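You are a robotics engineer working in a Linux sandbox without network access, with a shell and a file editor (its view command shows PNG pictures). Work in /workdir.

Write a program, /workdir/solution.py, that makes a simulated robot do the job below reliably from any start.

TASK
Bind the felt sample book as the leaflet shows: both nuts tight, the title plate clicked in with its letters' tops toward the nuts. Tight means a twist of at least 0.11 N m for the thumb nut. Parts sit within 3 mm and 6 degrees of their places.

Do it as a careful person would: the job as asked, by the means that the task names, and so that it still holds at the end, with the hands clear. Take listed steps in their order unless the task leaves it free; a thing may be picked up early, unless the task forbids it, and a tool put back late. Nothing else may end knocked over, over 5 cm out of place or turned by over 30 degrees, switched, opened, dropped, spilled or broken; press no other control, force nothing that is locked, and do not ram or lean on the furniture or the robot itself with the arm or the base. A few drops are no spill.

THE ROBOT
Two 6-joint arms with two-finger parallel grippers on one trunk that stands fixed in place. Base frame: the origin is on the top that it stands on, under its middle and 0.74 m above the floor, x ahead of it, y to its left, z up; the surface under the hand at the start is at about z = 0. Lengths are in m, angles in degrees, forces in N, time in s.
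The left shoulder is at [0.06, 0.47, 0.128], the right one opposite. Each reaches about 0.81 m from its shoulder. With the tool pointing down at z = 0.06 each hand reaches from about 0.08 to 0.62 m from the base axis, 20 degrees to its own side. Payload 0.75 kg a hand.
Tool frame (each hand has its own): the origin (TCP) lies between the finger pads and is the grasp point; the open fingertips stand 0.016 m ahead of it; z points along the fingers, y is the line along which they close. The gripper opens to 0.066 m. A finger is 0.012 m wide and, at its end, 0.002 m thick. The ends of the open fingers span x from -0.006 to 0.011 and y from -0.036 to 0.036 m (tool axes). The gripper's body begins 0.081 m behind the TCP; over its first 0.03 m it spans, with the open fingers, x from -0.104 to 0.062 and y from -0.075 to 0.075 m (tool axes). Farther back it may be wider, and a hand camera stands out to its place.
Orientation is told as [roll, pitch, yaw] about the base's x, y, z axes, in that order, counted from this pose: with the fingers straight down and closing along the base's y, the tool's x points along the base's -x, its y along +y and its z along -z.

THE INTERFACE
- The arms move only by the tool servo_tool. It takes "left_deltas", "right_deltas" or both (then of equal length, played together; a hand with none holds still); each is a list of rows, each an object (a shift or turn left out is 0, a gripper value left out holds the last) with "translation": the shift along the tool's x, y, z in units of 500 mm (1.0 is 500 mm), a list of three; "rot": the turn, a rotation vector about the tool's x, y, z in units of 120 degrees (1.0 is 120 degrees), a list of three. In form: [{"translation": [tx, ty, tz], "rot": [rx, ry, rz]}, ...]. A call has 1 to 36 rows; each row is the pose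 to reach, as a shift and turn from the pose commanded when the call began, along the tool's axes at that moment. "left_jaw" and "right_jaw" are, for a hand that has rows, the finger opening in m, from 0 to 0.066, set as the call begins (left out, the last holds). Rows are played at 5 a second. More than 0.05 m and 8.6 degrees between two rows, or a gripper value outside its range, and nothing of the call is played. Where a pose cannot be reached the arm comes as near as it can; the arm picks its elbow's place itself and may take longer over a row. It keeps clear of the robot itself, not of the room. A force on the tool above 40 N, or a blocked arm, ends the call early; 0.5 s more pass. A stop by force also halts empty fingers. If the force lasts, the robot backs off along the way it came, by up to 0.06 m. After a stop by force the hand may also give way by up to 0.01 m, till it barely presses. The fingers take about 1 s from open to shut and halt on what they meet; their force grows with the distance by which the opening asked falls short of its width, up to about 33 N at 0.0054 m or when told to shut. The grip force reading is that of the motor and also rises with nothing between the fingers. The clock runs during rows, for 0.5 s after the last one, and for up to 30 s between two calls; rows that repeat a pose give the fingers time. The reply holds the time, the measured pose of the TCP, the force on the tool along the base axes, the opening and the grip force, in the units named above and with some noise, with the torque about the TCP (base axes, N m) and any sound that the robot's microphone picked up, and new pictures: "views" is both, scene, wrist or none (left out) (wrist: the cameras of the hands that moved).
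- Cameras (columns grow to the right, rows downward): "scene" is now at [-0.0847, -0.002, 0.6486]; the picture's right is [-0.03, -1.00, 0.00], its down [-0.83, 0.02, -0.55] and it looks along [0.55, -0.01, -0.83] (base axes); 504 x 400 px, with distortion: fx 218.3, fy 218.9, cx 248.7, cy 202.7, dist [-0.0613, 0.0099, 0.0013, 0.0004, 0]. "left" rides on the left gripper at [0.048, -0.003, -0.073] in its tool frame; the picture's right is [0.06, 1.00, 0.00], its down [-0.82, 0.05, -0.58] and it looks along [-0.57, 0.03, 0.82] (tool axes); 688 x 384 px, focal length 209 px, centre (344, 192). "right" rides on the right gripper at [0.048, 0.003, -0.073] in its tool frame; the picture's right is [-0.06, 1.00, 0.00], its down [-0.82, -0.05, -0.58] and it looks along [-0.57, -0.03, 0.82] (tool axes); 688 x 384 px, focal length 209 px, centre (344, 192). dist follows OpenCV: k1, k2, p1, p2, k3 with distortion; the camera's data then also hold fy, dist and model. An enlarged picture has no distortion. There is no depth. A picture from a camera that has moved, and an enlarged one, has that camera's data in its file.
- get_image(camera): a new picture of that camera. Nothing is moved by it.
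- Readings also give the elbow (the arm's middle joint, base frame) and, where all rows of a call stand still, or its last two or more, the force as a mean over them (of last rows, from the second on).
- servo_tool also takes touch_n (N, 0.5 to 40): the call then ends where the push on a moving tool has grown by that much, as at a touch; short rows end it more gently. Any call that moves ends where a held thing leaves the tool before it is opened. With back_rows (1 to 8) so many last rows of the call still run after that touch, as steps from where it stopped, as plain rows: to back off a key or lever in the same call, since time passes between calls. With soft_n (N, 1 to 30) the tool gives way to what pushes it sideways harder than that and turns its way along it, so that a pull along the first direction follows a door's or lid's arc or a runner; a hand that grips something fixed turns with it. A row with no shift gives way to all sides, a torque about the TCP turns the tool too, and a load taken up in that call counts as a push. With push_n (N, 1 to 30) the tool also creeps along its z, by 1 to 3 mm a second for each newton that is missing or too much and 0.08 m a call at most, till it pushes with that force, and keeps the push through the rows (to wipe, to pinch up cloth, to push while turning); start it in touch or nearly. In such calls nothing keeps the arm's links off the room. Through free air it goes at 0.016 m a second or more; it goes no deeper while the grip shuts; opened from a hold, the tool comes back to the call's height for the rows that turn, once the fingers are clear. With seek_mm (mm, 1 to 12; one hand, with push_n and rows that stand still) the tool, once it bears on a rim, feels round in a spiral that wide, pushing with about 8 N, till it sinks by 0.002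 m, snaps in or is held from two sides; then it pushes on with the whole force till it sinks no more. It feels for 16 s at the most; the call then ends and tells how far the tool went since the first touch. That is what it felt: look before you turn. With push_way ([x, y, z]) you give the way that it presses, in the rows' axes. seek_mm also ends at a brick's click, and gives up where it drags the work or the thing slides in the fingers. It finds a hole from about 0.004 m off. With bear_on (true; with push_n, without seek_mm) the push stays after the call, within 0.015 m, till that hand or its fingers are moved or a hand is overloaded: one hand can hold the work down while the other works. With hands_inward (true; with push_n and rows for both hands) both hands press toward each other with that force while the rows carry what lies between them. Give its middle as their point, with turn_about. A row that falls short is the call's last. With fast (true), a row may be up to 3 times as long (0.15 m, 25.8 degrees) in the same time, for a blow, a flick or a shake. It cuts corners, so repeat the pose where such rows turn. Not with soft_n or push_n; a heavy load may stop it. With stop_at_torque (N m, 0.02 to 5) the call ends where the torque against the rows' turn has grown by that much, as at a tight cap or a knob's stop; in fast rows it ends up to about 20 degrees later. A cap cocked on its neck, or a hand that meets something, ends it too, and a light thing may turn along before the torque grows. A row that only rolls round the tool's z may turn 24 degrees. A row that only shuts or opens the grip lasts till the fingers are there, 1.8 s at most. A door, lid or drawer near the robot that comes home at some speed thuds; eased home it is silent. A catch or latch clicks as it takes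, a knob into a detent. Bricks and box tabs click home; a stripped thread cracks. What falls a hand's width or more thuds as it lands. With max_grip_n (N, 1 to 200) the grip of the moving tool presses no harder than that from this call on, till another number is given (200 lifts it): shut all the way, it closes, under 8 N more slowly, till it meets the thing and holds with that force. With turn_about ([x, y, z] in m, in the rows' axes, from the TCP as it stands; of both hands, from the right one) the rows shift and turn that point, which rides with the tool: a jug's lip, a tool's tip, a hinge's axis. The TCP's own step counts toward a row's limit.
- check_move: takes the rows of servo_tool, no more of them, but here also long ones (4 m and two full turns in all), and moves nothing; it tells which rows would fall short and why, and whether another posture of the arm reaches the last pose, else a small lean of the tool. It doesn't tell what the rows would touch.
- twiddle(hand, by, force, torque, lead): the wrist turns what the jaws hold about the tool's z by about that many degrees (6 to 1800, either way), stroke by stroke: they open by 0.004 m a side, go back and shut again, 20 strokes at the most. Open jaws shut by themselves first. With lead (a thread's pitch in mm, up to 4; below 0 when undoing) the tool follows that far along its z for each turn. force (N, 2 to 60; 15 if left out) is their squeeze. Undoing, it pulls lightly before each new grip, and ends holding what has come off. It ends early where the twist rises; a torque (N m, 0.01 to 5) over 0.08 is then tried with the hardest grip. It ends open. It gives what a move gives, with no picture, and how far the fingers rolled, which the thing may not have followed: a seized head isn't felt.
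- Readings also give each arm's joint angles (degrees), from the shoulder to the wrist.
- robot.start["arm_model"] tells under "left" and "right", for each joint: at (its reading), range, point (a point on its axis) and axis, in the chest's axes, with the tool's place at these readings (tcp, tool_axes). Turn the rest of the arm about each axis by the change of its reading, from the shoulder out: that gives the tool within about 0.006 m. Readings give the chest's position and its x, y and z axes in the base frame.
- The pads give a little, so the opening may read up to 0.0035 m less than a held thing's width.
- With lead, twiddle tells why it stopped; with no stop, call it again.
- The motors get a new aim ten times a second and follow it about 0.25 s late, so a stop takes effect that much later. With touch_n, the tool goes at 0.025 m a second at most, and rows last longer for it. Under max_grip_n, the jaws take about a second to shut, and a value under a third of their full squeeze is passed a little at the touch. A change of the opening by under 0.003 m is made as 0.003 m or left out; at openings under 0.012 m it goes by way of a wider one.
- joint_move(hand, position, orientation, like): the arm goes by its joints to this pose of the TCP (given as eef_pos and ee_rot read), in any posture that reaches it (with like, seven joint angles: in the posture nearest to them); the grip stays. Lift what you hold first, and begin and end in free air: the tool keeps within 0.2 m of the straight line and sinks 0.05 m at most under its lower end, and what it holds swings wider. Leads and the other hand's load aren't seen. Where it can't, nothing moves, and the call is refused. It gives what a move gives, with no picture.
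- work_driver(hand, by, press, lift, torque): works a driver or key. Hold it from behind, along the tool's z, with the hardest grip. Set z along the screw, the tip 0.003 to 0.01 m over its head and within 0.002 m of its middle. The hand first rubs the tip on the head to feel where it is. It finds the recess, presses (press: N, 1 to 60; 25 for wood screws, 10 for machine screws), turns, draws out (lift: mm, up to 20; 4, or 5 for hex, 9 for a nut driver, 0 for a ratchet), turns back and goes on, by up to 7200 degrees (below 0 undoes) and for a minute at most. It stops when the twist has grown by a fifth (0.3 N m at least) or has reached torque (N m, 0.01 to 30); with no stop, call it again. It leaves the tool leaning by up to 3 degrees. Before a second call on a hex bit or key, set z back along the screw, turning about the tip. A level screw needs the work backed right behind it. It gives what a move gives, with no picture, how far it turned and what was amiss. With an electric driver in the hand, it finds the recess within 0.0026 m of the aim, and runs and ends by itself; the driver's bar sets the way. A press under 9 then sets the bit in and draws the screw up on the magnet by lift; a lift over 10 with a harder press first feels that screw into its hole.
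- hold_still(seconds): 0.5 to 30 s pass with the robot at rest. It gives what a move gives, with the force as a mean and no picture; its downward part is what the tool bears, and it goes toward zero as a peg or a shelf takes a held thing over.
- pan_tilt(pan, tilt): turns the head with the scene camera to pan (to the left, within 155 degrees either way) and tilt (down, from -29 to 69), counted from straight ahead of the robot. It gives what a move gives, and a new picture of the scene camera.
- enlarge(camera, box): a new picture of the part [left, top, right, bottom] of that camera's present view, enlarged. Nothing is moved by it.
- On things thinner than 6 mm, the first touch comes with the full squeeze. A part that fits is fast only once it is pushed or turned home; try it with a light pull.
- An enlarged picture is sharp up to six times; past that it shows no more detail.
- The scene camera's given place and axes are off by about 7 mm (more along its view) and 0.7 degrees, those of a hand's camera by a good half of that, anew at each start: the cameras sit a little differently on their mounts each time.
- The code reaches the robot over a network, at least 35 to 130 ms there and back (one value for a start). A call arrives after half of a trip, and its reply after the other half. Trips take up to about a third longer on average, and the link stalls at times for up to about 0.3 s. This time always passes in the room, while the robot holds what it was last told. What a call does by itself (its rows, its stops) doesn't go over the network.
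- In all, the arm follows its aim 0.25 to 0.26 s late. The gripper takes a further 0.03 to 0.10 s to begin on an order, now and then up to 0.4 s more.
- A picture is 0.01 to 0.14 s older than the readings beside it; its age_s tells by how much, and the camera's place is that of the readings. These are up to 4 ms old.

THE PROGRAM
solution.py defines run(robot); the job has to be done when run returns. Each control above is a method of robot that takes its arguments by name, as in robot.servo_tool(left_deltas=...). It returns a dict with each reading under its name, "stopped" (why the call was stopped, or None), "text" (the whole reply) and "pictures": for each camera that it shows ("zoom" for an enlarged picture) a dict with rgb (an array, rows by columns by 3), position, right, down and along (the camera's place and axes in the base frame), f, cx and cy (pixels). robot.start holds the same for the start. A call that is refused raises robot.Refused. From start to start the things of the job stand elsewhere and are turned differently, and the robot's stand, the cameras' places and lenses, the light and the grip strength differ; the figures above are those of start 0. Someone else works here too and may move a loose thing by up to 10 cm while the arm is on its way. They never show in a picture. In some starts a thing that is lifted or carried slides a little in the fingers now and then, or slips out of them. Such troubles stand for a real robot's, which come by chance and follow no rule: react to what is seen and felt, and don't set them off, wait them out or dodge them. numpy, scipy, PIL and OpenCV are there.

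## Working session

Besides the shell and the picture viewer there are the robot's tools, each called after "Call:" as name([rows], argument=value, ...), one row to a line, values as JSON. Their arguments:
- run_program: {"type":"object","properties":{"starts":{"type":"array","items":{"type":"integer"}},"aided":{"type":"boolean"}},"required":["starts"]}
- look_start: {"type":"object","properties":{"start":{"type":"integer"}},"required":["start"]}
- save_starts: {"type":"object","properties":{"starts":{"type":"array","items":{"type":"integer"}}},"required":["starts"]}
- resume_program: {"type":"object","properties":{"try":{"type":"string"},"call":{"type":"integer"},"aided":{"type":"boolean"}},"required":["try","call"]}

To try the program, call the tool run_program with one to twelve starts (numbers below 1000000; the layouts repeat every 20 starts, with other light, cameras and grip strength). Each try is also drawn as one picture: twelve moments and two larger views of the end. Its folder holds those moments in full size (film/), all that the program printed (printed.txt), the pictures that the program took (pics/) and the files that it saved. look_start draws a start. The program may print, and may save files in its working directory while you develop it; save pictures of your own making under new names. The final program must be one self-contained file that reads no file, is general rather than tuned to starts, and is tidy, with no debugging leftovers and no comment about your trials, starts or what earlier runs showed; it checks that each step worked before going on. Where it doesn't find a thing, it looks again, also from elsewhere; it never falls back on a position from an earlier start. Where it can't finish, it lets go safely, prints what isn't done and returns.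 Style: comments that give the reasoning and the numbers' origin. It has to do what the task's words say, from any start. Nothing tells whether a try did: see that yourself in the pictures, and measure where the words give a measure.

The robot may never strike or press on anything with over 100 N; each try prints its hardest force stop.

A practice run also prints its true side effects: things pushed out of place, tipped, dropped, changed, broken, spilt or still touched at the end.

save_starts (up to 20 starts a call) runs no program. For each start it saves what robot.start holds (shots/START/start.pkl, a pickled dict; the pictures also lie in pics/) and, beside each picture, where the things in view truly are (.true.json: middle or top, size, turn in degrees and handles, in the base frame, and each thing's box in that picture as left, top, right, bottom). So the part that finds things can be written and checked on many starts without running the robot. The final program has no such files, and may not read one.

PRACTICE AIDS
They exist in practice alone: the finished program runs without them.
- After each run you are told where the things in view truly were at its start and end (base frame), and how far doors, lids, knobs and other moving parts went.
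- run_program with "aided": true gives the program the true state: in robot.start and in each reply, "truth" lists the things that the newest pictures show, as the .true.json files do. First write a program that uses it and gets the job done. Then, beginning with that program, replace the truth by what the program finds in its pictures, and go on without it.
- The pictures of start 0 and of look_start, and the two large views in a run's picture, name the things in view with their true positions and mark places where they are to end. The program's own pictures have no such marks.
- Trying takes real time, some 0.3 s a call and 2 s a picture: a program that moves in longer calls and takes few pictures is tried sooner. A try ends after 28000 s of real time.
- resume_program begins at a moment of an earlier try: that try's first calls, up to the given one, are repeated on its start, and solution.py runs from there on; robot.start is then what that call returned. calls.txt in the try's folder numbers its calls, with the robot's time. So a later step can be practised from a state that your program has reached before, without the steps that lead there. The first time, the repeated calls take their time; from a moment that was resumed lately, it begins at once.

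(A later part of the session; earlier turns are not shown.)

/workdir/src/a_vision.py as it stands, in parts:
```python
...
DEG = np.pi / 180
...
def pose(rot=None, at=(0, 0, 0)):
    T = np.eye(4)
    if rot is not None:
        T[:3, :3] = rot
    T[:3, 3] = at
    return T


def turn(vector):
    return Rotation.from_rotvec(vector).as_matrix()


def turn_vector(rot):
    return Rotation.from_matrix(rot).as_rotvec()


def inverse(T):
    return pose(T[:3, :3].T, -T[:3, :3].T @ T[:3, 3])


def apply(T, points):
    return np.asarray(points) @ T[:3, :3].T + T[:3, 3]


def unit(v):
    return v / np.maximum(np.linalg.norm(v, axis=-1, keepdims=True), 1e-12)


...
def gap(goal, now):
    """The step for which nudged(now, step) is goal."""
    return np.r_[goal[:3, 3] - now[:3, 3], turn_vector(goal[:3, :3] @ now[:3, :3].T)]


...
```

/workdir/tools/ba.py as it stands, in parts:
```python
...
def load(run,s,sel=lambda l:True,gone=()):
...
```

```bash
cd /workdir; cat tools/geom0.py tools/kin0.py tools/dev.py tools/P.json; cat solution.py | tail -80
```

```text
from a_vision import *
COL=dict(board=(78,78,76),rim=(42,38,36),table=(130,130,126),wood=(108,82,54),card=(132,131,124),green=(34,82,34),blue=(28,50,112),red=(112,28,26),yellow=(140,108,18),pink=(130,72,86),teal=(20,54,52),back=(34,36,42),brass=(105,76,16),hole=(22,22,20),strip=(96,76,52),plate=(135,135,132))
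COL={k:np.array(v,float) for k,v in COL.items()}
P0=dict(bx=140,by=415,inx=137.5,iny=412.5,btop=12.2,bbot=12,
 nx0=28.5,nx1=34.5,ny0=69.5,ny1=75.5,nlx=15,nly=56,nh=15,
 rx=14,ry0=43,ry1=53,rh=20,
 trx=14,try0=12,try1=20,
 pegx=35,pegy=40,pegr=1.7,pegh=17,
 kx=28,ky=69,kh=16,px=18,py=40,pr=2.5,ptr=1.5,pc=52.5,ph=54,
 lx0=-44,lx1=8,ly0=-57,ly1=65,lh=3,fx0=-41,fx1=-11,fy0=-53,fy1=61,fh=5,hr=3.4,hy=40,
 sx=8,sy=57,sh=3,ch=3,
 gx=-25.5,gy=4,gix=10.5,giy=30.5,gox=12,goy=32,gh=5,
 tx=10,ty=30,th=6,Lx=168,Lz=1,Ltx=358,Ltz=266,Ly0=-180,Ly1=190,cbx=0,cby=0,ccx=0,ccy=0,nx2=34.5,ny2=75.5)
def build(P):
    g=type('G',(),P)
    C=COL
    b=[box((-600,900),(-900,900),(-10,0),C['table'],edges=False),box((130,260),(-190,190),(-10,0.1),C['table']*0.55,edges=False),box((-g.bx,g.bx),(-g.by,g.by),(0,g.bbot),C['rim']),box((-g.inx,g.inx),(-g.iny,g.iny),(11,g.btop),C['board'])]
    for sx in(-1,1):
        for sy in(-1,1):
            b.append(box((-60+sx*g.nx0,-60+sx*g.nx1),(sy*g.nly,sy*g.ny2),(12,g.nh),C['wood']))
            b.append(box((-60+sx*g.nlx,-60+sx*g.nx2),(sy*g.ny0,sy*g.ny1),(12,g.nh),C['wood']))
    SP=[(-90,335),(0,335),(90,335),(-90,-335),(0,-335)]
    for x,y in SP:
        for s in(-1,1): b.append(box((x-g.rx,x+g.rx),(y+s*g.ry0,y+s*g.ry1),(12,g.rh),C['wood']))
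    for s in(-1,1):
        b.append(box((100-g.trx,100+g.trx),(s*g.try0,s*g.try1),(12,g.rh),C['wood']))
        b.append(drum(g.pegx,s*g.pegy,[(g.pegr,12),(g.pegr,g.pegh)],C['wood']*0.8,sides=12))
    th=[Thing('board',b)]
    th.append(Thing('back',[box((g.cbx-g.kx,g.cbx+g.kx),(g.cby-g.ky,g.cby+g.ky),(12,g.kh),C['back'])]+[drum(g.px,s*g.py,[(g.pr,g.kh),(g.pr,g.pc),(g.ptr,g.ph)],C['brass']) for s in(-1,1)],pose(at=(-.06,0,0))))
    holes=lambda h:[drum(0,s*g.hy,[(g.hr,h-0.5),(g.hr,h+0.02)],C['hole']) for s in(-1,1)]
    for k,(n,x,y) in enumerate([('green',-90,175),('blue',90,-175),('red',90,175),('yellow',-90,-175),('pink',0,175)]):
        th.append(Thing(n,[box((g.lx0,g.lx1),(g.ly0,g.ly1),(0,g.lh),C['card']),box((g.fx0,g.fx1),(g.fy0,g.fy1),(g.lh-1,g.fh),C[n]),box((8-10.4*k,8-10.4*(k+1)),(-68,g.ly0),(0,g.lh),C[n],edges=False)]+holes(g.lh),pose(at=np.array([x+18,y,20])*MM)))
    for i,(x,y) in enumerate(SP):
        th.append(Thing('strip%d'%i,[box((-g.sx,g.sx),(-g.sy,g.sy),(0,g.sh),C['strip'])]+holes(g.sh),pose(at=np.array([x,y,20])*MM)))
    fr=[box((g.gx+s*g.gix,g.gx+s*g.gox),(g.gy-g.goy,g.gy+g.goy),(2,g.gh),C['brass']) for s in(-1,1)]+[box((g.gx-g.gox,g.gx+g.gox),(g.gy+s*g.giy,g.gy+s*g.goy),(2,g.gh),C['brass']) for s in(-1,1)]
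    th.append(Thing('cover',[box((g.lx0+g.ccx,g.lx1+g.ccx),(g.ly0+g.ccy,g.ly1+g.ccy),(0,g.ch),C['teal'])]+fr+holes(g.ch),pose(at=np.array([18,-175,20])*MM)))
    th.append(Thing('plate',[box((-g.tx,g.tx),(-g.ty,g.ty),(0,g.th),C['plate'])],pose(at=np.array([100,0,20])*MM)))
    th.append(Thing('leaflet',[Solid([(x+d*0.81,y,z-d*0.58) for x,z in((g.Lx,g.Lz),(g.Ltx,g.Ltz)) for y in(g.Ly0,g.Ly1) for d in(0,1.5)],np.array([140.,136,130]))]))
    return th

F0=dict(xa=7.5,xb=-2.5,t=1.2,xc=14,xd=-14,y1=2,y1b=2,y2=16,zt=16)
def fingers(opening,T,F=F0,calib=False):
    g=type('G',(),F); o=opening*500
    so=[]
    for s in(-1,1):
        tip=[(x,s*(o+y),g.zt) for x in(g.xa,g.xb) for y in(0,g.t)]
        base=[(g.xc,s*(o+g.y1),-14),(g.xd,s*(o+g.y1b),-14),(g.xc,s*(o+g.y2),-14),(g.xd,s*(o+g.y2),-14)]
        if calib: so.append(Solid(tip+base,np.array([20.,20,20])))
        else:
            so.append(Solid([(x,s*(o+y),17) for x in(8.5,-3.5) for y in(-1,2.5)]+[(x,s*(o+y),-70) for x in(23,-36) for y in(1,50)],None))
    return Thing('fingers',so,T)
def fit_camera(view,things,wanted,levels=((4,10),(2,5),(1,4),(1,2)),spread=np.diag(np.array([.006]*3+[.06]*3)**2),rigid=()):
    T0=view.T.copy()
    rel=[inverse(view.T)@things[i].T for i in rigid]
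    for k,(scale,reach) in enumerate(levels):
        E=Edges(view,things,wanted,scale,reach)
        J=-E.slopes(view.T[:3,3]); mean=gap(T0,view.T)
        step=E.vote(J,mean,spread) if k==0 and reach>4 else np.zeros(6)
        pr=np.linalg.inv(spread)
        for it in range(8):
            if it%3==0: off,peak=E.peaks(J@step)
            miss=off-J@step
            sig=max(0.25*scale,np.median(np.abs(miss[peak>0.6]))*1.2)
            w=np.clip((peak-0.55)/0.25,0,1)/(1+(miss/sig/2)**2)**2/sig**2/4
            step=np.linalg.solve(J.T@(J*w[:,None])+pr,J.T@(w*off)+pr@mean)
        view.T=nudged(view.T,step)
        for i,r in zip(rigid,rel): things[i].T=view.T@r
    E.found=E.pixels+E.normal*off[:,None]; E.peak=peak; E.miss=off-J@step
    E.cov=np.linalg.inv(J.T@(J*w[:,None])+pr)
    return E
def overlay(view,E,S=2,gain=1.6):
    im=cv2.resize(np.clip(view.rgb*gain,0,255).astype('u1'),None,fx=S,fy=S,interpolation=cv2.INTER_LINEAR)
    for f,n,m,p in zip(E.found,E.normal,E.miss,E.peak):
        a=f-n*m
        pt=lambda q:tuple(np.round(((q+0.5)*S-0.5)*16).astype(int))
        c=(255,0,0) if p<0.7 else (0,255,255) if abs(m)<0.5 else (255,0,255)
        cv2.circle(im,pt(a),16,c,-1,cv2.LINE_AA,4)
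        if p>=0.7: cv2.line(im,pt(a),pt(a+n*m*4),c,1,cv2.LINE_AA,4)
    return im
import sys,pickle; sys.path[:0]=['src','tools']
from a_vision import *
from dev import rpy2R
J6=[0,1,3,4,5,6]
class Kin:
    def __init__(s,start,h):
        m=start['arm_model'][h]
        C=pose(None,[0,0,0.128])
        s.at=np.array(m['at'])[J6]*DEG; s.pt=apply(C,np.array(m['point'])[J6]); s.ax=unit(np.array(m['axis'])[J6])
        s.T=C@pose(Rotation.from_matrix(np.array(m['tool_axes']).T).as_matrix(),m['tcp'])
    def fk(s,q):
        M=np.eye(4); ax=[];pt=[]
        for a,p,d in zip(s.ax,s.pt,q-s.at):
            ax.append(M[:3,:3]@a); pt.append(apply(M,p))
            R=turn(a*d); M=M@pose(R,p-R@p)
        T=M@s.T; ax=np.array(ax); pt=np.array(pt)
        return T,np.vstack([np.cross(ax,T[:3,3]-pt).T,ax.T])
    def ik(s,G,q):
        for i in range(20):
            T,J=s.fk(q); q=q+np.linalg.solve(J,gap(G,T))
        return q
    def fine(s,r,h):
        q0=np.array(r[h+'_joint angles'])[J6]*DEG
        T,J=s.fk(q0); e=gap(pose(rpy2R(r[h+'_ee_rot']),r[h+'_eef_pos']),T)
        w=1/np.array([1e-4]*3+[0.1*DEG]*3)
        A=np.vstack([J*w[:,None],np.eye(6)/(0.1*DEG)])
        return q0+np.linalg.lstsq(A,np.r_[e*w,np.zeros(6)],rcond=None)[0],e
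import numpy as np, json, pickle, time
from scipy.spatial.transform import Rotation as Rot
R0=np.diag([-1.,1.,-1.])
def rpy2R(rpy): return Rot.from_euler('xyz',rpy,degrees=True).as_matrix()@R0
def R2rpy(R): return Rot.from_matrix(R@R0.T).as_euler('xyz',degrees=True)
class Dev:
    def __init__(s,robot):
        s.robot=robot; s.last=robot.start; s.log=[]
        s.cmd={h:s.pose(h) for h in('left','right')}
    def pose(s,h): return np.array(s.last[h+'_eef_pos']),rpy2R(s.last[h+'_ee_rot'])
    def call(s,name,tag=None,**k):
        r=getattr(s.robot,name)(**k)
        if 'left_eef_pos' in r: s.last=r
        s.log.append(dict(name=name,tag=tag,args={a:b for a,b in k.items() if 'deltas' not in a},reply=r,cmd={h:(c[0].copy(),c[1].copy()) for h,c in s.cmd.items()}))
        return r
    def rows(s,h,p,R,step=0.03,ang=7,hold=0):
        p0,Rc=s.cmd[h]
        d=Rc.T@(np.array(p)-p0); rv=Rot.from_matrix(Rc.T@R).as_rotvec(degrees=True)
        n=int(max(1,np.ceil(np.linalg.norm(d)/step),np.ceil(np.linalg.norm(rv)/ang)))
        rows=[dict(translation=list(d*(i+1)/n/0.5),rot=list(rv*(i+1)/n/120)) for i in range(n)]
        return rows+[rows[-1]]*hold
    def go(s,h,p,rpy,tag=None,step=0.03,hold=0,jaw=None,**k):
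        R=rpy2R(rpy) if np.size(rpy)==3 else rpy
        rows=s.rows(h,p,R,step=step,hold=hold)
        s.cmd[h]=(np.array(p,float),R)
        if jaw is not None: k[h+'_jaw']=jaw
        r=s.call('servo_tool',tag=tag,**{h+'_deltas':rows},**k)
        print(tag,h,'cmd',np.round(p,4),np.round(R2rpy(R),1),'got',r[h+'_eef_pos'],r[h+'_ee_rot'],'F',r[h+'_force'],r['stopped'])
        return r
    def save(s): pickle.dump(s.log,open('log.pkl','wb'))
{"bx": 140, "by": 415, "inx": 136.00498899661338, "iny": 416.07820479353154, "btop": 12.623349675555597, "bbot": 12, "nx0": 28.22495465439154, "nx1": 35.88654807497124, "ny0": 69.21192031601329, "ny1": 76.91530649535183, "nlx": 14.71734122188365, "nly": 55.666525684250566, "nh": 15.0317154715846, "rx": 13.894990222690614, "ry0": 45.74360530997815, "ry1": 54.1121834279839, "rh": 20, "trx": 14.945404041658275, "try0": 11.727026847830869, "try1": 19.870200984684537, "pegx": 34.96982325867385, "pegy": 39.86111662117425, "pegr": 2.0232419441123057, "pegh": 18.893401780573484, "kx": 28.118231668305896, "ky": 69.16716337963923, "kh": 16.664521779605685, "px": 18.170185914285298, "py": 39.94662494998255, "pr": 2.298209258387741, "ptr": 1.8290903214546175, "pc": 53.934321485912044, "ph": 54.183506679178144, "lx0": -43.9720689015752, "lx1": 8.015883544577255, "ly0": -57.016353821701195, "ly1": 64.88295634174597, "lh": 2.3035669776443317, "fx0": -40.8968731895554, "fx1": -10.999477602933156, "fy0": -52.948736436348206, "fy1": 61.04094389503757, "fh": 4.655264697497442, "hr": 2.892151489532378, "hy": 40.139198783376614, "sx": 8.4270874303874, "sy": 57.192683421567736, "sh": 2.7336470107621302, "ch": 3.062150356379578, "gx": -26.993131633305566, "gy": 3.1994335540657732, "gix": 10.004347285916603, "giy": 29.481033478572524, "gox": 12.44530591342612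, "goy": 33.449622032935224, "gh": 5.388423473588453, "tx": 9.822848302150964, "ty": 29.94574542375062, "th": 6.203863991019321, "Lx": 163.26429956470167, "Lz": 6.083040193161722, "Ltx": 358.0912708704604, "Ltz": 265.9284016581996, "Ly0": -181.3448588956304, "Ly1": 191.73884927176232, "cbx": 0.10232980670796377, "cby": -0.07769405224472108, "ccx": 0.16024410491791694, "ccy": -0.020552821003487536, "nx2": 35.84949886494686, "ny2": 76.9074183109334}import numpy as np, json, pickle, time
from scipy.spatial.transform import Rotation as Rot
R0=np.diag([-1.,1.,-1.])
def rpy2R(rpy): return Rot.from_euler('xyz',rpy,degrees=True).as_matrix()@R0
def R2rpy(R): return Rot.from_matrix(R@R0.T).as_euler('xyz',degrees=True)
class Dev:
    def __init__(s,robot):
        s.robot=robot; s.last=robot.start; s.log=[]
        s.cmd={h:s.pose(h) for h in('left','right')}
    def pose(s,h): return np.array(s.last[h+'_eef_pos']),rpy2R(s.last[h+'_ee_rot'])
    def call(s,name,tag=None,**k):
        r=getattr(s.robot,name)(**k)
        if 'left_eef_pos' in r: s.last=r
        s.log.append(dict(name=name,tag=tag,args={a:b for a,b in k.items() if 'deltas' not in a},reply=r,cmd={h:(c[0].copy(),c[1].copy()) for h,c in s.cmd.items()}))
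        return r
    def rows(s,h,p,R,step=0.03,ang=7,hold=0):
        p0,Rc=s.cmd[h]
        d=Rc.T@(np.array(p)-p0); rv=Rot.from_matrix(Rc.T@R).as_rotvec(degrees=True)
        n=int(max(1,np.ceil(np.linalg.norm(d)/step),np.ceil(np.linalg.norm(rv)/ang)))
        rows=[dict(translation=list(d*(i+1)/n/0.5),rot=list(rv*(i+1)/n/120)) for i in range(n)]
        return rows+[rows[-1]]*hold
    def go(s,h,p,rpy,tag=None,step=0.03,hold=0,jaw=None,**k):
        R=rpy2R(rpy) if np.size(rpy)==3 else rpy
        rows=s.rows(h,p,R,step=step,hold=hold)
        s.cmd[h]=(np.array(p,float),R)
        if jaw is not None: k[h+'_jaw']=jaw
        r=s.call('servo_tool',tag=tag,**{h+'_deltas':rows},**k)
        print(tag,h,'cmd',np.round(p,4),np.round(R2rpy(R),1),'got',r[h+'_eef_pos'],r[h+'_ee_rot'],'F',r[h+'_force'],r['stopped'])
        return r
    def save(s): pickle.dump(s.log,open('log.pkl','wb'))
def run(robot):
    d=Dev(robot)
    print(robot.start['arm_model'])
    for h,s in (('left',1),('right',-1)):
        d.go(h,[0.14,s*0.16,0.10],[0,0,s*90*(-1)],hold=2)
        d.go(h,[0.14,s*0.16,0.10],[0,0,s*90*(-1)],hold=2,tag='f66',views='wrist')
        d.call('enlarge',tag='z66',camera=h,box=[258,108,430,204])
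        for j in (0.052,0.02,0.0):
            d.go(h,[0.14,s*0.16,0.10],[0,0,s*90*(-1)],hold=6,jaw=j,tag='f%d'%(j*1000),views='wrist')
            d.call('enlarge',tag='z%d'%(j*1000),camera=h,box=[258,108,430,204])
        d.go(h,[0.25,s*0.30,0.16],[0,0,s*90*(-1)],jaw=0.066)
    # small steps
    c=np.array([0.305,0.0,0.10]); rpy=[0,-12,-90]
    d.go('left',c,rpy,hold=2,tag='s',views='wrist')
    for k in range(3):
        r=d.call('hold_still',tag='hold',seconds=3); print(r['left_eef_pos'],r['left_ee_rot'])
    for ax in range(3):
        for o in (2,4,6,8,10,8,6,4,2,0,-2,-4,-6,0):
            p=c.copy(); p[ax]+=o/1000
            d.go('left',p,rpy,hold=1,tag='s%d'%ax,views='wrist')
    d.save()
```

View /workdir/start0/pics/000_scene.png

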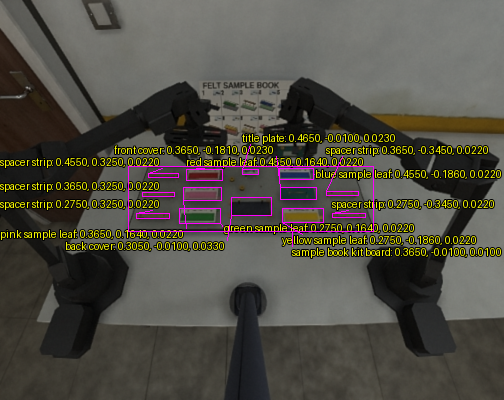

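View /workdir/start0/pics/000_left.png

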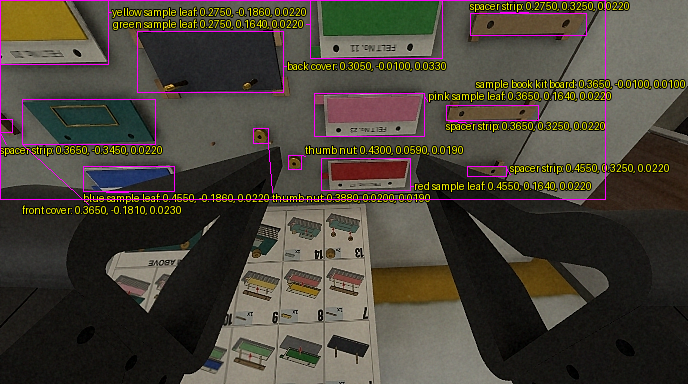

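```bash
cd /workdir; cat tools/ba.py tools/t3.py tools/t5.py tools/mont.py; ls runs/004_start0 runs/004_start0/pics | head -80; cat shots/0/pics/000_scene.true.json | head -60
```

```text
from kin0 import *
import json,os
from geom0 import *
import geom0
np.set_printoptions(suppress=True,linewidth=200,precision=2)
def board_of(s):
    d=json.load(open(f'shots/{s}/pics/000_scene.true.json'))
    return np.array([t for t in d['things'] if 'board' in t['name']][0]['centre'])*[1,1,0]
def load(run,s,sel=lambda l:True,gone=()):
    out=[];B=inverse(pose(at=board_of(s)))
    for l in pickle.load(open(f'runs/{run}/log.pkl','rb')):
        r=l['reply']
        if 'left_eef_pos' in r: last=r
        if not sel(l): continue
        for c,p in r['pictures'].items():
            h=l['args'].get('camera',c)
            if c=='scene': continue
            v=View(p,B@camera_pose(p)); v.T0=v.T.copy(); v.name=f"{run}:{l['tag']}:{c}"; v.h=h; v.s=s; v.r=last; v.gone=gone
            v.extra=[]
            if h!='scene':
                v.rel=inverse(v.T)@B@pose(rpy2R(last[h+'_ee_rot']),last[h+'_eef_pos']); v.op=last[h+'_opening']
            out.append(v)
    return out
def scene_things(v,base):
    th=[t if t.name not in v.gone else Thing('x',[box((0,1),(0,1),(-5,-4),None)]) for t in base]
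    return th+([fingers(v.op,v.T@v.rel)] if v.h!='scene' else [])
def bundle(views,P,free,rounds=3,build=build,scale=1,reach=4,extra=True):
    for rd in range(rounds):
        base=build(P)
        D={}
        for k in free:
            b2=build({**P,k:P[k]+0.01})
            D[k]=[[ (s2.corners-s1.corners)/0.01@t1.T[:3,:3].T for s1,s2 in zip(t1.solids,t2.solids)] for t1,t2 in zip(base,b2)]
        n=len(free)+3; data=[]
        for v in views:
            E=Edges(v,scene_things(v,base),range(len(base)),scale,reach)
            off,peak=E.peaks(np.zeros(len(E.index)))
            Jc=-E.slopes(v.T[:3,3]); Jp=np.zeros((len(off),n))
            for i,(ti,tag) in enumerate(zip(E.index,E.tags)):
                so,a,b=map(int,tag[:3]); t=tag[3]
                for j,k in enumerate(free):
                    c=D[k][ti][so]; Jp[i,j]=-Jc[i,:3]@(c[a]*(1-t)+c[b]*t)
            if v.h!='scene' and extra:
                Jp[:,-3]=np.sum((E.pixels-v.centre)*E.normal,1)/208.6; Jp[:,-2:]=E.normal*v.f/208.6
            data.append((Jc,Jp,off,peak))
        dp=np.zeros(n); dcs=[np.zeros(6) for v in views]
        for it in range(10):
            H=np.eye(n)/1.5**2; g=np.zeros(n); keep=[]; ms=[]
            for (Jc,Jp,off,peak),dc in zip(data,dcs):
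                miss=off-Jc@dc-Jp@dp; sig=max(0.3,1.5*0.7**it)
                w=np.clip((peak-0.65)/0.2,0,1)/(1+(miss/sig/2)**2)**2/sig**2/4
                A=np.linalg.inv(Jc.T@(Jc*w[:,None])+np.diag(1/np.array([.01]*3+[.05]*3)**2)); Bm=Jc.T@(Jp*w[:,None]); gc=Jc.T@(w*off)
                H+=Jp.T@(Jp*w[:,None])-Bm.T@A@Bm; g+=Jp.T@(w*off)-Bm.T@A@gc; keep.append((A,Bm,gc)); ms.append(np.abs(miss[peak>0.7]))
            dp=np.linalg.solve(H,g); dcs=[A@(gc-Bm@dp) for A,Bm,gc in keep]
        for v,dc in zip(views,dcs): v.T=nudged(v.T,dc)
        P={**P,**{k:P[k]+d for k,d in zip(free,dp)}}
        print('median',np.median(np.concatenate(ms)).round(3),'f,cx,cy',dp[-3:])
    sd=np.sqrt(np.diag(np.linalg.inv(H)))
    print(' '.join(f'{k}={P[k]:.2f}({s:.2f})' for k,s in zip(free,sd)))
    return P
if __name__=='__main__':
    views=load('004_start0',0)+load('006_start0',0,lambda l:l['tag'] in('s','f66'))
    base=build(P0)
    # seed the poses from a steady correction
    for v in views:
        st={'left':[2,-3,3,1.3,-2,-5],'right':[6.5,-4.3,-4.2,-2.3,1.9,0.1]}[v.h]
        v.T=nudged(v.T,np.array(st)*([MM]*3+[DEG]*3))
        E=fit_camera(v,scene_things(v,base),range(len(base)-1),rigid=[len(base)],spread=np.diag(np.array([.002]*3+[.012]*3)**2),levels=((2,6),(1,4)))
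    P=bundle(views,P0,['Lx','Ly0','Ly1','Ltx'],scale=3,reach=6,rounds=3,extra=False)
    free=[k for k in P0 if k not in('bx','by','bbot','rh')]
    P=bundle(views,P,free,rounds=3,reach=5,extra=False)
    P=bundle(views,P,free,rounds=2,reach=3)
    json.dump(P,open('tools/P.json','w'))
    for v in views: print(v.name,gap(v.T,v.T0)/([MM]*3+[DEG]*3))
    base=build(P)
    from PIL import Image
    ims=[]
    for v in views:
        if v.name.split(':',1)[1] in('e:left','h:left','h:zoom','j:zoom','p:right','q:right'):
            E=fit_camera(v,scene_things(v,base),range(len(base)),rigid=[len(base)],levels=((1,3),)); ims.append(overlay(v,E,S=1.4))
    Image.fromarray(np.vstack([np.hstack(ims[i:i+2]) for i in (0,2,4)])).save('pics/m.png')
from kin0 import *
from PIL import Image
np.set_printoptions(suppress=True,linewidth=200,precision=3)
st=pickle.load(open('shots/0/start.pkl','rb'))
k=Kin(st,'left')
L=pickle.load(open('runs/006_start0/log.pkl','rb'))
E=[];TAU=[]
for l in L:
    r=l['reply']
    if 'left_eef_pos' not in r or l['tag'] is None or l['tag'][0] not in 'sh': continue
    q,e=k.fine(r,'left')
    qc=k.ik(pose(l['cmd']['left'][1],l['cmd']['left'][0]),q)
    E.append((qc-q)/DEG); TAU.append(k.fk(q)[1].T@np.r_[r['left_force'],r['left_torque']])
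E=np.array(E);TAU=np.array(TAU)
for j in range(6):
    a,b=np.polyfit(E[:,j],TAU[:,j],1); print(j,'Nm/deg',round(a,3),'zero at',round(-b/a,3),'res',np.std(TAU[:,j]-a*E[:,j]-b).round(3),'range',TAU[:,j].min().round(2),TAU[:,j].max().round(2))
# finger tips over the starts
ims=[]
for s in range(20):
    st=pickle.load(open(f'shots/{s}/start.pkl','rb'))
    row=[]
    for h in('left','right'):
        p=st['pictures'][h]
        M=inverse(pose(rpy2R(st[h+'_ee_rot']),st[h+'_eef_pos']))@camera_pose(p)
        if s<3: print(s,h,M[:3,3]*1000,M[:3,:3].T.ravel(),p['f'])
        row+= [p['rgb'][130:185,255:300],p['rgb'][130:185,395:440]]
    ims.append(np.hstack(row))
a=np.vstack([np.hstack(ims[i:i+2]) for i in range(0,20,2)])
Image.fromarray(a).resize((a.shape[1]*3,a.shape[0]*3),Image.NEAREST).point(lambda v:min(255,int(255*(v/150)**0.6))).save('pics/m.png')
from ba import *
from scipy.optimize import least_squares
st=pickle.load(open('shots/0/start.pkl','rb')); k=Kin(st,'left')
out=pickle.load(open('pics/fix.pkl','rb'))
U=np.array([MM]*3+[DEG]*3)
cams=[inverse(k.fk(q)[0])@T0 for n,q,T,T0,sd in out]
print('cam in tool sd',np.std([gap(c,cams[0])/U for c in cams],0), np.mean([c[:3,3] for c in cams],0)*1000)
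C=cams[5]
def grav(q):
    T,J=k.fk(q); return J[2]
def model(x,q):
    d=x[:6]*DEG+np.r_[0,x[12:16],0]*DEG*grav(q)/0.5
    return k.fk(q+d)[0]@nudged(C,x[6:12]*U)
def res(x):
    return np.r_[np.concatenate([gap(T,model(x,q))/U*[1,1,1,3,3,3]*(0.3 if ':s' in n else 1) for n,q,T,T0,sd in out]),x[:6]/3,x[6:9]/3,x[9:12]/0.3,x[12:]/2]
x=least_squares(res,np.zeros(16)).x; print(x)
qp=out[0][1]
for n,q,T,T0,sd in out:
    M=model(x,q); g=gap(T,M)
    # same residual in joint space
    J=k.fk(q)[1]; Tt=T@inverse(nudged(C,x[6:12]*U)); Mt=M@inverse(nudged(C,x[6:12]*U))
    print(n[10:].ljust(10),g/U,'joint',np.linalg.solve(J,gap(Tt,Mt))/DEG,'moved',(q-qp)/DEG); qp=q
import sys
from PIL import Image, ImageDraw
# usage: mont.py out cols scale gain files...
out,cols,scale,gain=sys.argv[1],int(sys.argv[2]),float(sys.argv[3]),float(sys.argv[4])
fs=sys.argv[5:]
ims=[Image.open(f).convert('RGB') for f in fs]
w=max(i.width for i in ims);h=max(i.height for i in ims)
w=int(w*scale);h=int(h*scale)
rows=(len(ims)+cols-1)//cols
W=Image.new('RGB',(w*cols,h*rows))
for k,i in enumerate(ims):
    i=i.resize((int(i.width*scale),int(i.height*scale)),Image.LANCZOS).point(lambda v:min(255,int(v*gain)))
    ImageDraw.Draw(i).text((3,3),fs[k].split('/')[-1],fill=(255,255,0))
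    W.paste(i,((k%cols)*w,(k//cols)*h))
W.save(out)
runs/004_start0:
calls.txt
film
film.png
log.pkl
pics
printed.txt
solution.py

runs/004_start0/pics:
000_left.json
000_left.png
000_right.json
000_right.png
000_scene.json
000_scene.png
002_left.json
002_left.png
004_left.json
004_left.png
005_left.json
005_left.png
006_left.json
006_left.png
008_left.json
008_left.png
009_left.json
009_left.png
010_left.json
010_left.png
012_left.json
012_left.png
013_zoom.json
013_zoom.png
014_left.json
014_left.png
015_left.json
015_left.png
016_zoom.json
016_zoom.png
017_left.json
017_left.png
019_left.json
019_left.png
020_zoom.json
020_zoom.png
021_left.json
021_left.png
023_right.json
023_right.png
024_right.json
024_right.png
025_right.json
025_right.png
026_right.json
026_right.png
{"time_s": 0.0, "things": [{"name": "green sample leaf", "centre": [0.275, 0.164, 0.022], "size": [0.133, 0.052, 0.005], "yaw": -90.0, "tilt": 0, "foot_top_z": [0.02, 0.025], "box": [179, 208, 220, 223]}, {"name": "spacer strip", "centre": [0.275, 0.325, 0.022], "size": [0.114, 0.016, 0.003], "yaw": -90.0, "tilt": 0, "foot_top_z": [0.02, 0.023], "box": [136, 213, 169, 218]}, {"name": "blue sample leaf", "centre": [0.455, -0.186, 0.022], "size": [0.133, 0.052, 0.005], "yaw": -90.0, "tilt": 0, "foot_top_z": [0.02, 0.025], "box": [279, 168, 313, 179]}, {"name": "spacer strip", "centre": [0.365, 0.325, 0.022], "size": [0.114, 0.016, 0.003], "yaw": -90.0, "tilt": 0, "foot_top_z": [0.02, 0.023], "box": [142, 192, 174, 196]}, {"name": "red sample leaf", "centre": [0.455, 0.164, 0.022], "size": [0.133, 0.052, 0.005], "yaw": -90.0, "tilt": 0, "foot_top_z": [0.02, 0.025], "box": [186, 169, 222, 180]}, {"name": "spacer strip", "centre": [0.455, 0.325, 0.022], "size": [0.114, 0.016, 0.003], "yaw": -90.0, "tilt":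 0, "foot_top_z": [0.02, 0.023], "box": [148, 173, 178, 177]}, {"name": "yellow sample leaf", "centre": [0.275, -0.186, 0.022], "size": [0.133, 0.052, 0.005], "yaw": -90.0, "tilt": 0, "foot_top_z": [0.02, 0.025], "box": [282, 208, 323, 222]}, {"name": "spacer strip", "centre": [0.275, -0.345, 0.022], "size": [0.114, 0.016, 0.003], "yaw": -90.0, "tilt": 0, "foot_top_z": [0.02, 0.023], "box": [332, 213, 365, 217]}, {"name": "pink sample leaf", "centre": [0.365, 0.164, 0.022], "size": [0.133, 0.052, 0.005], "yaw": -90.0, "tilt": 0, "foot_top_z": [0.02, 0.025], "box": [183, 187, 221, 200]}, {"name": "spacer strip", "centre": [0.365, -0.345, 0.022], "size": [0.114, 0.016, 0.003], "yaw": -90.0, "tilt": 0, "foot_top_z": [0.02, 0.023], "box": [326, 191, 358, 195]}, {"name": "front cover", "centre": [0.365, -0.181, 0.023], "size": [0.122, 0.052, 0.005], "yaw": -90.0, "tilt": 0, "foot_top_z": [0.02, 0.025], "box": [280, 187, 316, 199]}, {"name": "thumb nut", "centre": [0.43, 0.059, 0.019], "size": [0.018, 0.018, 0.013], "yaw": 75.0, "tilt": 0, "foot_top_z": [0.012, 0.025]}, {"name": "thumb nut", "centre": [0.388, 0.02, 0.019], "size": [0.018, 0.018, 0.013], "yaw": -176.0, "tilt": 0, "foot_top_z": [0.012, 0.025]}, {"name": "title plate", "centre": [0.465, -0.01, 0.023], "size": [0.06, 0.02, 0.006], "yaw": -90.0, "tilt": 0, "foot_top_z": [0.02, 0.026], "box": [242, 169, 258, 174]}, {"name": "back cover", "centre": [0.305, -0.01, 0.033], "size": [0.138, 0.056, 0.042], "yaw": -90.0, "tilt": 0, "foot_top_z": [0.012, 0.054], "box": [231, 197, 271, 215]}, {"name": "sample book kit board", "centre": [0.365, -0.01, 0.01], "size": [0.83, 0.28, 0.02], "yaw": -90.0, "tilt": 0, "foot_top_z": [0.0, 0.02], "box": [128, 166, 373, 231]}]}
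```

```bash
cd /workdir; python tools/t5.py; python - <<'E'
import pickle
st=pickle.load(open('shots/0/start.pkl','rb'))
print(st.keys()); print(st['arm_model']); print(st['text'][:1500])
E
cat > /tmp/exp.py <<'E'
import pickle
J6=[0,1,3,4,5,6]
R0=np.diag([-1.,1.,-1.])
def rpy2R(rpy): return Rotation.from_euler('xyz',rpy,degrees=True).as_matrix()@R0
def R2rpy(R): return Rotation.from_matrix(R@R0.T).as_euler('xyz',degrees=True)
class Kin:
    def __init__(s,start,h):
        m=start['arm_model'][h]
        C=pose(None,[0,0,0.128])
        s.at=np.array(m['at'])[J6]*DEG; s.pt=apply(C,np.array(m['point'])[J6]); s.ax=unit(np.array(m['axis'])[J6])
        s.T=C@pose(Rotation.from_matrix(np.array(m['tool_axes']).T).as_matrix(),m['tcp'])
    def fk(s,q):
        M=np.eye(4); ax=[];pt=[]
        for a,p,d in zip(s.ax,s.pt,q-s.at):
            ax.append(M[:3,:3]@a); pt.append(apply(M,p))
            R=turn(a*d); M=M@pose(R,p-R@p)
        T=M@s.T; ax=np.array(ax); pt=np.array(pt)
        return T,np.vstack([np.cross(ax,T[:3,3]-pt).T,ax.T])
    def ik(s,G,q):
        for i in range(40):
            T,J=s.fk(q); d=np.linalg.solve(J,gap(G,T)); q=q+d/max(1,np.abs(d).max()/0.2)
        return q
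    def fine(s,r,h):
        q0=np.array(r[h+'_joint angles'])[J6]*DEG
        T,J=s.fk(q0); e=gap(pose(rpy2R(r[h+'_ee_rot']),r[h+'_eef_pos']),T)
        w=1/np.array([1e-4]*3+[0.1*DEG]*3)
        A=np.vstack([J*w[:,None],np.eye(6)/(0.1*DEG)])
        return q0+np.linalg.lstsq(A,np.r_[e*w,np.zeros(6)],rcond=None)[0]
def run(robot):
    np.set_printoptions(suppress=True,precision=2,linewidth=200)
    log=[]; rng=np.random.default_rng(1)
    for h,s in(('left',1),('right',-1)):
        k=Kin(robot.start,h); q=k.fine(robot.start,h)
        G=pose(rpy2R([0,-12,-90*s]),[0.31,0.0,0.11])
        q0=k.ik(G,q); print(h,q0/DEG)
        r=robot.joint_move(hand=h,position=list(G[:3,3]),orientation=list(R2rpy(G[:3,:3]))); print(r['text'][:900])
        sent=G; q=k.fine(r,h); print('after jm',(q0-q)/DEG)
        def play(qs):
            nonlocal sent,q
            rows=[]
            for c in qs:
                T=k.fk(c)[0]; D=inverse(sent)@T
                rows.append(dict(translation=list(D[:3,3]/0.5),rot=list(turn_vector(D[:3,:3])/DEG/120)))
            r=robot.servo_tool(**{h+'_deltas':rows}); sent=T
            qn=k.fine(r,h); log.append((h,np.array(qs),q,qn,r['clock'],r[h+'_force'])); q=qn
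        D=np.array([.25,.9,.6,.3,.25,.25])*DEG
        for i in range(150):
            sg=np.where(rng.random(6)<0.5+(q0-q)/DEG/4,1,-1)
            a=sg*(D*rng.uniform(0.6,1.6,6)+rng.uniform(0,0.6,6)*DEG)
            n=(1,3)[i%2]
            play([q+a]*n+[q+sg*np.clip(np.abs(a)-D,0,None)])
        r=robot.joint_move(hand=h,position=[0.25,s*0.3,0.2],orientation=[0,0,-90*s])
    pickle.dump(log,open('log.pkl','wb'))
E
cat src/a_vision.py /tmp/exp.py > solution.py
```

```text
cam in tool sd [0.17 0.23 0.15 0.02 0.02 0.02] [ 47.26  -2.27 -73.59]
[ 1.08  0.23 -0.14 -2.9  -0.41 -3.25  0.2  -4.02 -2.34  0.37 -0.02  0.07 -0.17  0.71 -1.38  0.65]
:a:left    [-0.16  0.09 -1.04  0.12 -0.11  0.03] joint [ 0.06  0.02  0.19 -0.16 -0.19  0.12] moved [0. 0. 0. 0. 0. 0.]
:b:left    [-0.18 -0.23 -0.99  0.06 -0.03 -0.06] joint [ 0.07  0.1   0.08 -0.06 -0.15  0.04] moved [  2.51   0.05  12.24  -0.07 -13.71   2.53]
:c:left    [-0.23 -0.65 -0.87 -0.01  0.01 -0.08] joint [ 0.09  0.14 -0.01  0.02 -0.13  0.  ] moved [ 0.12  3.32  2.83 -0.04 -6.08  0.18]
:d:left    [-1.18 -0.88 -1.75  0.16 -0.06 -0.09] joint [ 0.39  0.11  0.3  -0.18 -0.37  0.39] moved [-20.37 -21.64  20.12   0.43   2.12 -20.59]
:e:left    [-1.29 -0.99 -1.69  0.2   0.04 -0.18] joint [ 0.42  0.18  0.24 -0.18 -0.28  0.35] moved [-0.02  3.12  3.45  0.05 -7.49  0.02]
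:f:left    [ 0.77 -0.    0.35 -0.01 -0.12  0.22] joint [-0.07  0.1  -0.25 -0.11  0.08  0.14] moved [ 28.61  44.95 -86.03  -0.32  42.07  28.58]
:g:left    [ 0.76 -0.11  0.62 -0.   -0.04  0.1 ] joint [-0.07  0.11 -0.32 -0.04  0.19  0.04] moved [ 0.44  3.26  5.22 -0.04 -8.95  0.57]
:h:left    [ 0.86 -0.42  0.63 -0.01 -0.05  0.09] joint [-0.06  0.17 -0.44 -0.04  0.23  0.03] moved [-0.    0.32  3.04  0.   -3.48  0.  ]
:i:left    [-0.52  0.48  0.11  0.05 -0.05  0.26] joint [ 0.01 -1.53  3.04 -0.07 -1.5   0.25] moved [-12.1  19.8 -40.9   0.1  21.6 -11.8]
:j:left    [-0.33  0.63 -0.16  0.04 -0.05  0.25] joint [-0.02 -2.28  4.6  -0.07 -2.33  0.22] moved [ 0.03  0.48 -0.78 -0.02  0.36 -0.04]
:k:left    [-0.5  -0.77  0.42  0.34 -0.11  0.02] joint [ 0.15  0.22 -0.45 -0.22  0.51  0.2 ] moved [ 19.09 -36.75  61.21  -0.26 -23.74 108.67]
:l:left    [-1.62 -1.21  1.23  0.06 -0.07 -0.11] joint [ 0.41  0.06 -0.34  0.03  0.44  0.11] moved [ 12.59 -31.54  53.49 -29.43 -22.28  28.5 ]
:m:left    [-0.52 -0.36 -1.95  0.25  0.01  0.12] joint [ 0.19  0.05  0.36 -0.18 -0.24  0.31] moved [ -40.27   -7.65  -23.9    29.72   30.89 -145.91]
:f66:left  [ 0.28 -0.54  1.4  -0.01  0.23 -0.05] joint [-0.1   0.   -0.3   0.25  0.34 -0.26] moved [ 33.41  13.96  11.88  -0.58 -25.4   33.82]
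:f52:left  [ 0.5   0.81  1.57 -0.26  0.32 -0.15] joint [-0.24 -0.33  0.02  0.41  0.13 -0.57] moved [ 0.01 -0.04  0.03 -0.11  0.02  0.08]
:f20:left  [ 0.51  1.42  1.84 -0.37  0.33 -0.28] joint [-0.27 -0.51  0.16  0.46  0.07 -0.75] moved [ 0.    0.04 -0.03 -0.1   0.06  0.02]
:f0:left   [ 0.44  0.96  1.73 -0.25  0.31 -0.21] joint [-0.23 -0.38  0.04  0.41  0.16 -0.61] moved [ 0.02 -0.06  0.11  0.15 -0.22 -0.12]
:s:left    [ 0.48 -0.41 -0.25  0.07  0.02  0.02] joint [-0.02  0.17 -0.23 -0.03  0.12  0.02] moved [-15.25  30.43 -43.78   6.61   3.12 -17.69]
:s0:left   [ 0.32 -0.33 -0.22  0.06  0.02  0.03] joint [-0.01  0.14 -0.18 -0.02  0.11  0.03] moved [ 0.02  0.43 -0.67  0.03  0.08  0.02]
:s0:left   [ 0.41 -0.57 -0.28  0.06 -0.02  0.01] joint [ 0.    0.18 -0.24 -0.06  0.1   0.04] moved [-0.3   0.32 -0.5   0.06  0.24 -0.2 ]
:s0:left   [ 0.29 -0.41 -0.37  0.08  0.03  0.02] joint [-0.    0.16 -0.2  -0.02  0.12  0.03] moved [-0.18  0.19 -0.41  0.01  0.16 -0.18]
:s0:left   [ 0.53 -0.33 -0.31  0.03  0.01  0.02] joint [-0.03  0.15 -0.19 -0.    0.07 -0.01] moved [-0.23  0.04 -0.12  0.02  0.16 -0.21]
:s0:left   [ 0.32 -0.4  -0.52  0.07  0.01 -0.02] joint [-0.    0.17 -0.17 -0.03  0.08 -0.  ] moved [-0.16  0.37 -0.73  0.04  0.35 -0.12]
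:s0:left   [ 0.38 -0.42 -0.5   0.08  0.01 -0.02] joint [-0.    0.17 -0.19 -0.03  0.09 -0.01] moved [ 0.    0.02 -0.03  0.    0.01  0.  ]
:s0:left   [ 0.29 -0.34 -0.44  0.09 -0.   -0.01] joint [ 0.    0.15 -0.16 -0.05  0.09  0.01] moved [-0.01  0.02 -0.    0.02 -0.11 -0.01]
:s0:left   [ 0.27 -0.23 -0.46  0.09  0.02  0.01] joint [-0.01  0.14 -0.13 -0.04  0.08  0.02] moved [ 0.11  0.    0.07 -0.   -0.17  0.1 ]
:s0:left   [ 0.34 -0.51 -0.54  0.06 -0.03  0.02] joint [ 0.01  0.17 -0.18 -0.06  0.04  0.05] moved [ 0.16 -0.02  0.49  0.02 -0.2   0.1 ]
:s0:left   [ 0.39 -0.4  -0.29  0.08  0.01  0.02] joint [-0.01  0.16 -0.21 -0.05  0.12  0.04] moved [ 0.18  0.01  0.53  0.01 -0.33  0.16]
:s0:left   [ 0.6  -0.43 -0.37  0.09  0.01 -0.01] joint [-0.02  0.2  -0.26 -0.04  0.14 -0.01] moved [ 0.31 -0.04  0.36 -0.02 -0.17  0.34]
:s0:left   [ 0.43 -0.51 -0.37  0.09  0.03 -0.01] joint [-0.01  0.2  -0.26 -0.03  0.16  0.  ] moved [ 0.11 -0.01  0.46 -0.   -0.23  0.13]
:s0:left   [ 0.53 -0.55 -0.25  0.05  0.   -0.  ] joint [-0.02  0.19 -0.27 -0.02  0.12  0.  ] moved [ 0.33 -0.02  0.34 -0.   -0.07  0.3 ]
:s0:left   [ 0.58 -0.48 -0.29  0.09  0.04 -0.03] joint [-0.03  0.21 -0.29 -0.01  0.18 -0.03] moved [-0.27 -0.02  0.   -0.01  0.12 -0.23]
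:s1:left   [ 0.41 -0.38 -0.36  0.05 -0.    0.02] joint [-0.01  0.15 -0.18 -0.04  0.07  0.03] moved [-0.06  0.01 -0.07  0.03  0.06 -0.18]
:s1:left   [ 0.35 -0.44 -0.17  0.05 -0.01 -0.03] joint [-0.    0.14 -0.2  -0.03  0.1  -0.01] moved [-0.09 -0.07  0.45 -0.02 -0.28 -0.11]
:s1:left   [ 0.59 -0.52 -0.22  0.05 -0.03 -0.04] joint [-0.01  0.18 -0.25 -0.05  0.11 -0.03] moved [-0.09 -0.25  0.3   0.03 -0.04 -0.1 ]
:s1:left   [ 0.53 -0.21 -0.47  0.08  0.05  0.03] joint [-0.04  0.16 -0.17 -0.    0.1   0.  ] moved [-0.16 -0.37  0.67 -0.05 -0.36 -0.29]
:s1:left   [ 0.33 -0.39 -0.52  0.08  0.03 -0.03] joint [-0.01  0.17 -0.17 -0.01  0.09 -0.02] moved [-0.2  -0.57  0.96  0.04 -0.45 -0.23]
:s1:left   [ 0.45 -0.29 -0.54  0.06  0.03 -0.01] joint [-0.03  0.16 -0.15 -0.    0.06 -0.03] moved [-0.01 -0.03  0.01 -0.    0.02 -0.  ]
:s1:left   [ 0.4  -0.55 -0.45  0.02  0.02 -0.01] joint [-0.01  0.17 -0.2   0.01  0.06 -0.02] moved [-0.01 -0.03 -0.12 -0.02  0.11  0.01]
:s1:left   [ 0.42 -0.35 -0.52  0.06  0.02 -0.01] joint [-0.02  0.16 -0.16 -0.02  0.07 -0.02] moved [ 0.01  0.01 -0.75  0.03  0.32  0.13]
:s1:left   [ 0.29 -0.33 -0.4   0.08  0.04 -0.01] joint [-0.01  0.15 -0.16 -0.01  0.1  -0.  ] moved [ 0.07  0.01 -1.03 -0.01  0.45  0.19]
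:s1:left   [ 0.55 -0.47 -0.66  0.07  0.01  0.03] joint [-0.02  0.2  -0.21 -0.04  0.07  0.02] moved [ 0.04  0.14 -0.39  0.02  0.19  0.03]
:s1:left   [ 0.59 -0.46 -0.35  0.06  0.04  0.02] joint [-0.03  0.2  -0.26  0.    0.13  0.  ] moved [ 0.23  0.45 -0.61 -0.03  0.16  0.28]
:s1:left   [ 0.5  -0.37 -0.47  0.07  0.06  0.04] joint [-0.03  0.19 -0.21  0.01  0.12  0.02] moved [ 0.07  0.46 -0.73 -0.02  0.22  0.1 ]
:s1:left   [ 0.43 -0.6  -0.25  0.03 -0.01  0.05] joint [-0.01  0.18 -0.25 -0.04  0.09  0.06] moved [ 0.06  0.33 -0.59  0.04  0.3   0.08]
:s1:left   [ 0.54 -0.49 -0.2   0.08  0.01  0.04] joint [-0.02  0.19 -0.28 -0.05  0.15  0.05] moved [ 0.01  0.01  0.87  0.02 -0.46  0.  ]
:s2:left   [ 0.58 -0.35 -0.22  0.07  0.02 -0.  ] joint [-0.03  0.17 -0.23 -0.02  0.14 -0.02] moved [ 0.01 -0.01  0.02 -0.02  0.04  0.01]
:s2:left   [ 0.56 -0.23 -0.38  0.1   0.03 -0.01] joint [-0.04  0.17 -0.2  -0.02  0.14 -0.03] moved [-0.01 -0.02 -0.04  0.01  0.4  -0.  ]
:s2:left   [ 0.76 -0.45 -0.35  0.07  0.02  0.01] joint [-0.05  0.21 -0.28 -0.02  0.15 -0.02] moved [ 0.02 -0.04  0.01 -0.01  0.32  0.01]
:s2:left   [ 0.47 -0.43 -0.36  0.04  0.01  0.04] joint [-0.02  0.17 -0.21 -0.02  0.08  0.03] moved [-0.02  0.01 -0.15 -0.01  0.48 -0.05]
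:s2:left   [ 0.53 -0.35 -0.44  0.06  0.01  0.03] joint [-0.03  0.17 -0.19 -0.03  0.08  0.02] moved [ 0.01 -0.03 -0.22  0.    0.28  0.02]
:s2:left   [ 0.51 -0.45 -0.45  0.05  0.    0.03] joint [-0.02  0.18 -0.21 -0.03  0.08  0.03] moved [-0.   -0.02 -0.03  0.    0.01  0.  ]
:s2:left   [ 0.41 -0.48 -0.38  0.08  0.01  0.02] joint [-0.01  0.19 -0.24 -0.04  0.12  0.03] moved [-0.02 -0.05  0.05  0.01 -0.47 -0.01]
:s2:left   [ 0.57 -0.41 -0.47  0.07  0.01  0.03] joint [-0.03  0.19 -0.22 -0.03  0.1   0.02] moved [ 0.03  0.01 -0.04 -0.02 -0.24  0.02]
:s2:left   [ 0.44 -0.52 -0.15  0.05  0.03  0.02] joint [-0.02  0.18 -0.27 -0.01  0.15  0.02] moved [-0.03 -0.01  0.14 -0.01 -0.47 -0.02]
:s2:left   [ 0.44 -0.46 -0.31  0.05  0.04  0.04] joint [-0.02  0.18 -0.24 -0.    0.12  0.03] moved [ 0.   -0.01  0.2   0.   -0.19 -0.01]
:s2:left   [ 0.46 -0.51 -0.34  0.05 -0.   -0.02] joint [-0.01  0.18 -0.23 -0.03  0.1  -0.01] moved [-0.01 -0.01  0.03  0.02 -0.14  0.04]
:s2:left   [ 0.53 -0.54 -0.28  0.06  0.01 -0.01] joint [-0.01  0.2  -0.27 -0.03  0.14 -0.01] moved [ 0.01 -0.01  0.4   0.   -0.46 -0.02]
:s2:left   [ 0.39 -0.42 -0.47  0.07  0.03  0.01] joint [-0.01  0.18 -0.21 -0.01  0.11  0.01] moved [-0.    0.02  0.04 -0.01 -0.34 -0.2 ]
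:s2:left   [ 0.44 -0.46 -0.37  0.08  0.04  0.  ] joint [-0.02  0.19 -0.24 -0.01  0.14  0.  ] moved [ 0.   -0.01  0.05 -0.    0.55 -0.  ]
dict_keys(['stopped', 'text', 'clock', 'left_eef_pos', 'left_ee_rot', 'left_force', 'left_torque', 'left_opening', 'left_gripper_force', 'left_joint angles', 'left_elbow', 'right_eef_pos', 'right_ee_rot', 'right_force', 'right_torque', 'right_opening', 'right_gripper_force', 'right_joint angles', 'right_elbow', 'chest position', 'chest axes', 'head pan, tilt', 'pictures', 'arm_model'])
{'left': {'at': [51.81, 15.29, 0.0, 71.29, -0.01, 94.43, 51.49], 'range': [[-175.0, 175.0], [-104.0, 70.0], [0.0, 0.0], [2.0, 178.0], [-175.0, 175.0], [-105.0, 126.0], [-175.0, 175.0]], 'point': [[0.06, 0.47, -0.048], [0.06, 0.47, 0.0], [0.06, 0.47, 0.0], [0.1444, 0.3627, 0.2737], [0.2679, 0.2058, 0.2856], [0.3296, 0.1273, 0.2916], [0.3285, 0.1288, 0.1869]], 'axis': [[0.0, 0.0, -1.0], [0.7859, 0.6183, 0.0], [0.0, 0.0, 0.0], [0.7859, 0.6183, 0.0], [-0.6172, 0.7845, -0.0596], [0.7859, 0.6183, 0.0001], [0.0108, -0.014, 0.9998]], 'slides': [False, False, False, False, False, False, False], 'tcp': [0.3275, 0.1301, 0.0919], 'tool_axes': [[-0.9999, 0.0047, 0.0101], [0.0049, 0.9999, 0.0139], [-0.01, 0.0139, -0.9999]]}, 'right': {'at': [52.54, 19.31, 0.0, 65.34, 0.14, 96.33, 52.17], 'range': [[-175.0, 175.0], [-104.0, 70.0], [0.0, 0.0], [2.0, 178.0], [-175.0, 175.0], [-105.0, 126.0], [-175.0, 175.0]], 'point': [[0.06, -0.47, -0.048], [0.06, -0.47, 0.0], [0.06, -0.47, 0.0], [0.1545, -0.3466, 0.2635], [0.2757, -0.1886, 0.2821], [0.3362, -0.1096, 0.2914], [0.3349, -0.1108, 0.1867]], 'axis': [[0.0, 0.0, 1.0], [-0.7937, 0.6083, 0.0], [0.0, 0.0, 0.0], [-0.7937, 0.6083, 0.0], [0.6056, 0.7903, 0.0932], [-0.7939, 0.6081, 0.0023], [-0.0123, -0.0122, -0.9999]], 'slides': [False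, False, False, False, False, False, False], 'tcp': [0.3338, -0.112, 0.0917], 'tool_axes': [[-0.9999, -0.0057, 0.0116], [-0.0059, 0.9999, -0.0121], [-0.0115, -0.0122, -0.9999]]}}
clock: 0.0
left_eef_pos: [0.3274, 0.1302, 0.2199]
left_ee_rot: [0.8, 0.6, -0.2]
left_force: [-0.1, 0.2, 1.0]
left_torque: [-0.02, -0.01, -0.04]
left_opening: 0.0661
left_gripper_force: 0.0
left_joint angles: [51.8, 15.3, 0.0, 71.3, 0.0, 94.4, 51.5]
left_elbow: [0.1439, 0.363, 0.4019]
right_eef_pos: [0.3339, -0.112, 0.2197]
right_ee_rot: [-0.7, 0.7, 0.3]
right_force: [0.6, 0.8, -0.5]
right_torque: [-0.01, -0.01, -0.01]
right_opening: 0.0661
right_gripper_force: 0.1
right_joint angles: [52.5, 19.3, 0.0, 65.3, 0.1, 96.3, 52.2]
right_elbow: [0.1551, -0.347, 0.3911]
chest position: [0.0001, 0.0001, 0.128]
chest axes: [[1.0, 0.0004, 0.0], [-0.0004, 1.0, 0.0], [0.0, 0.0, 1.0]]
head pan, tilt: [-1.5, 56.5]
```

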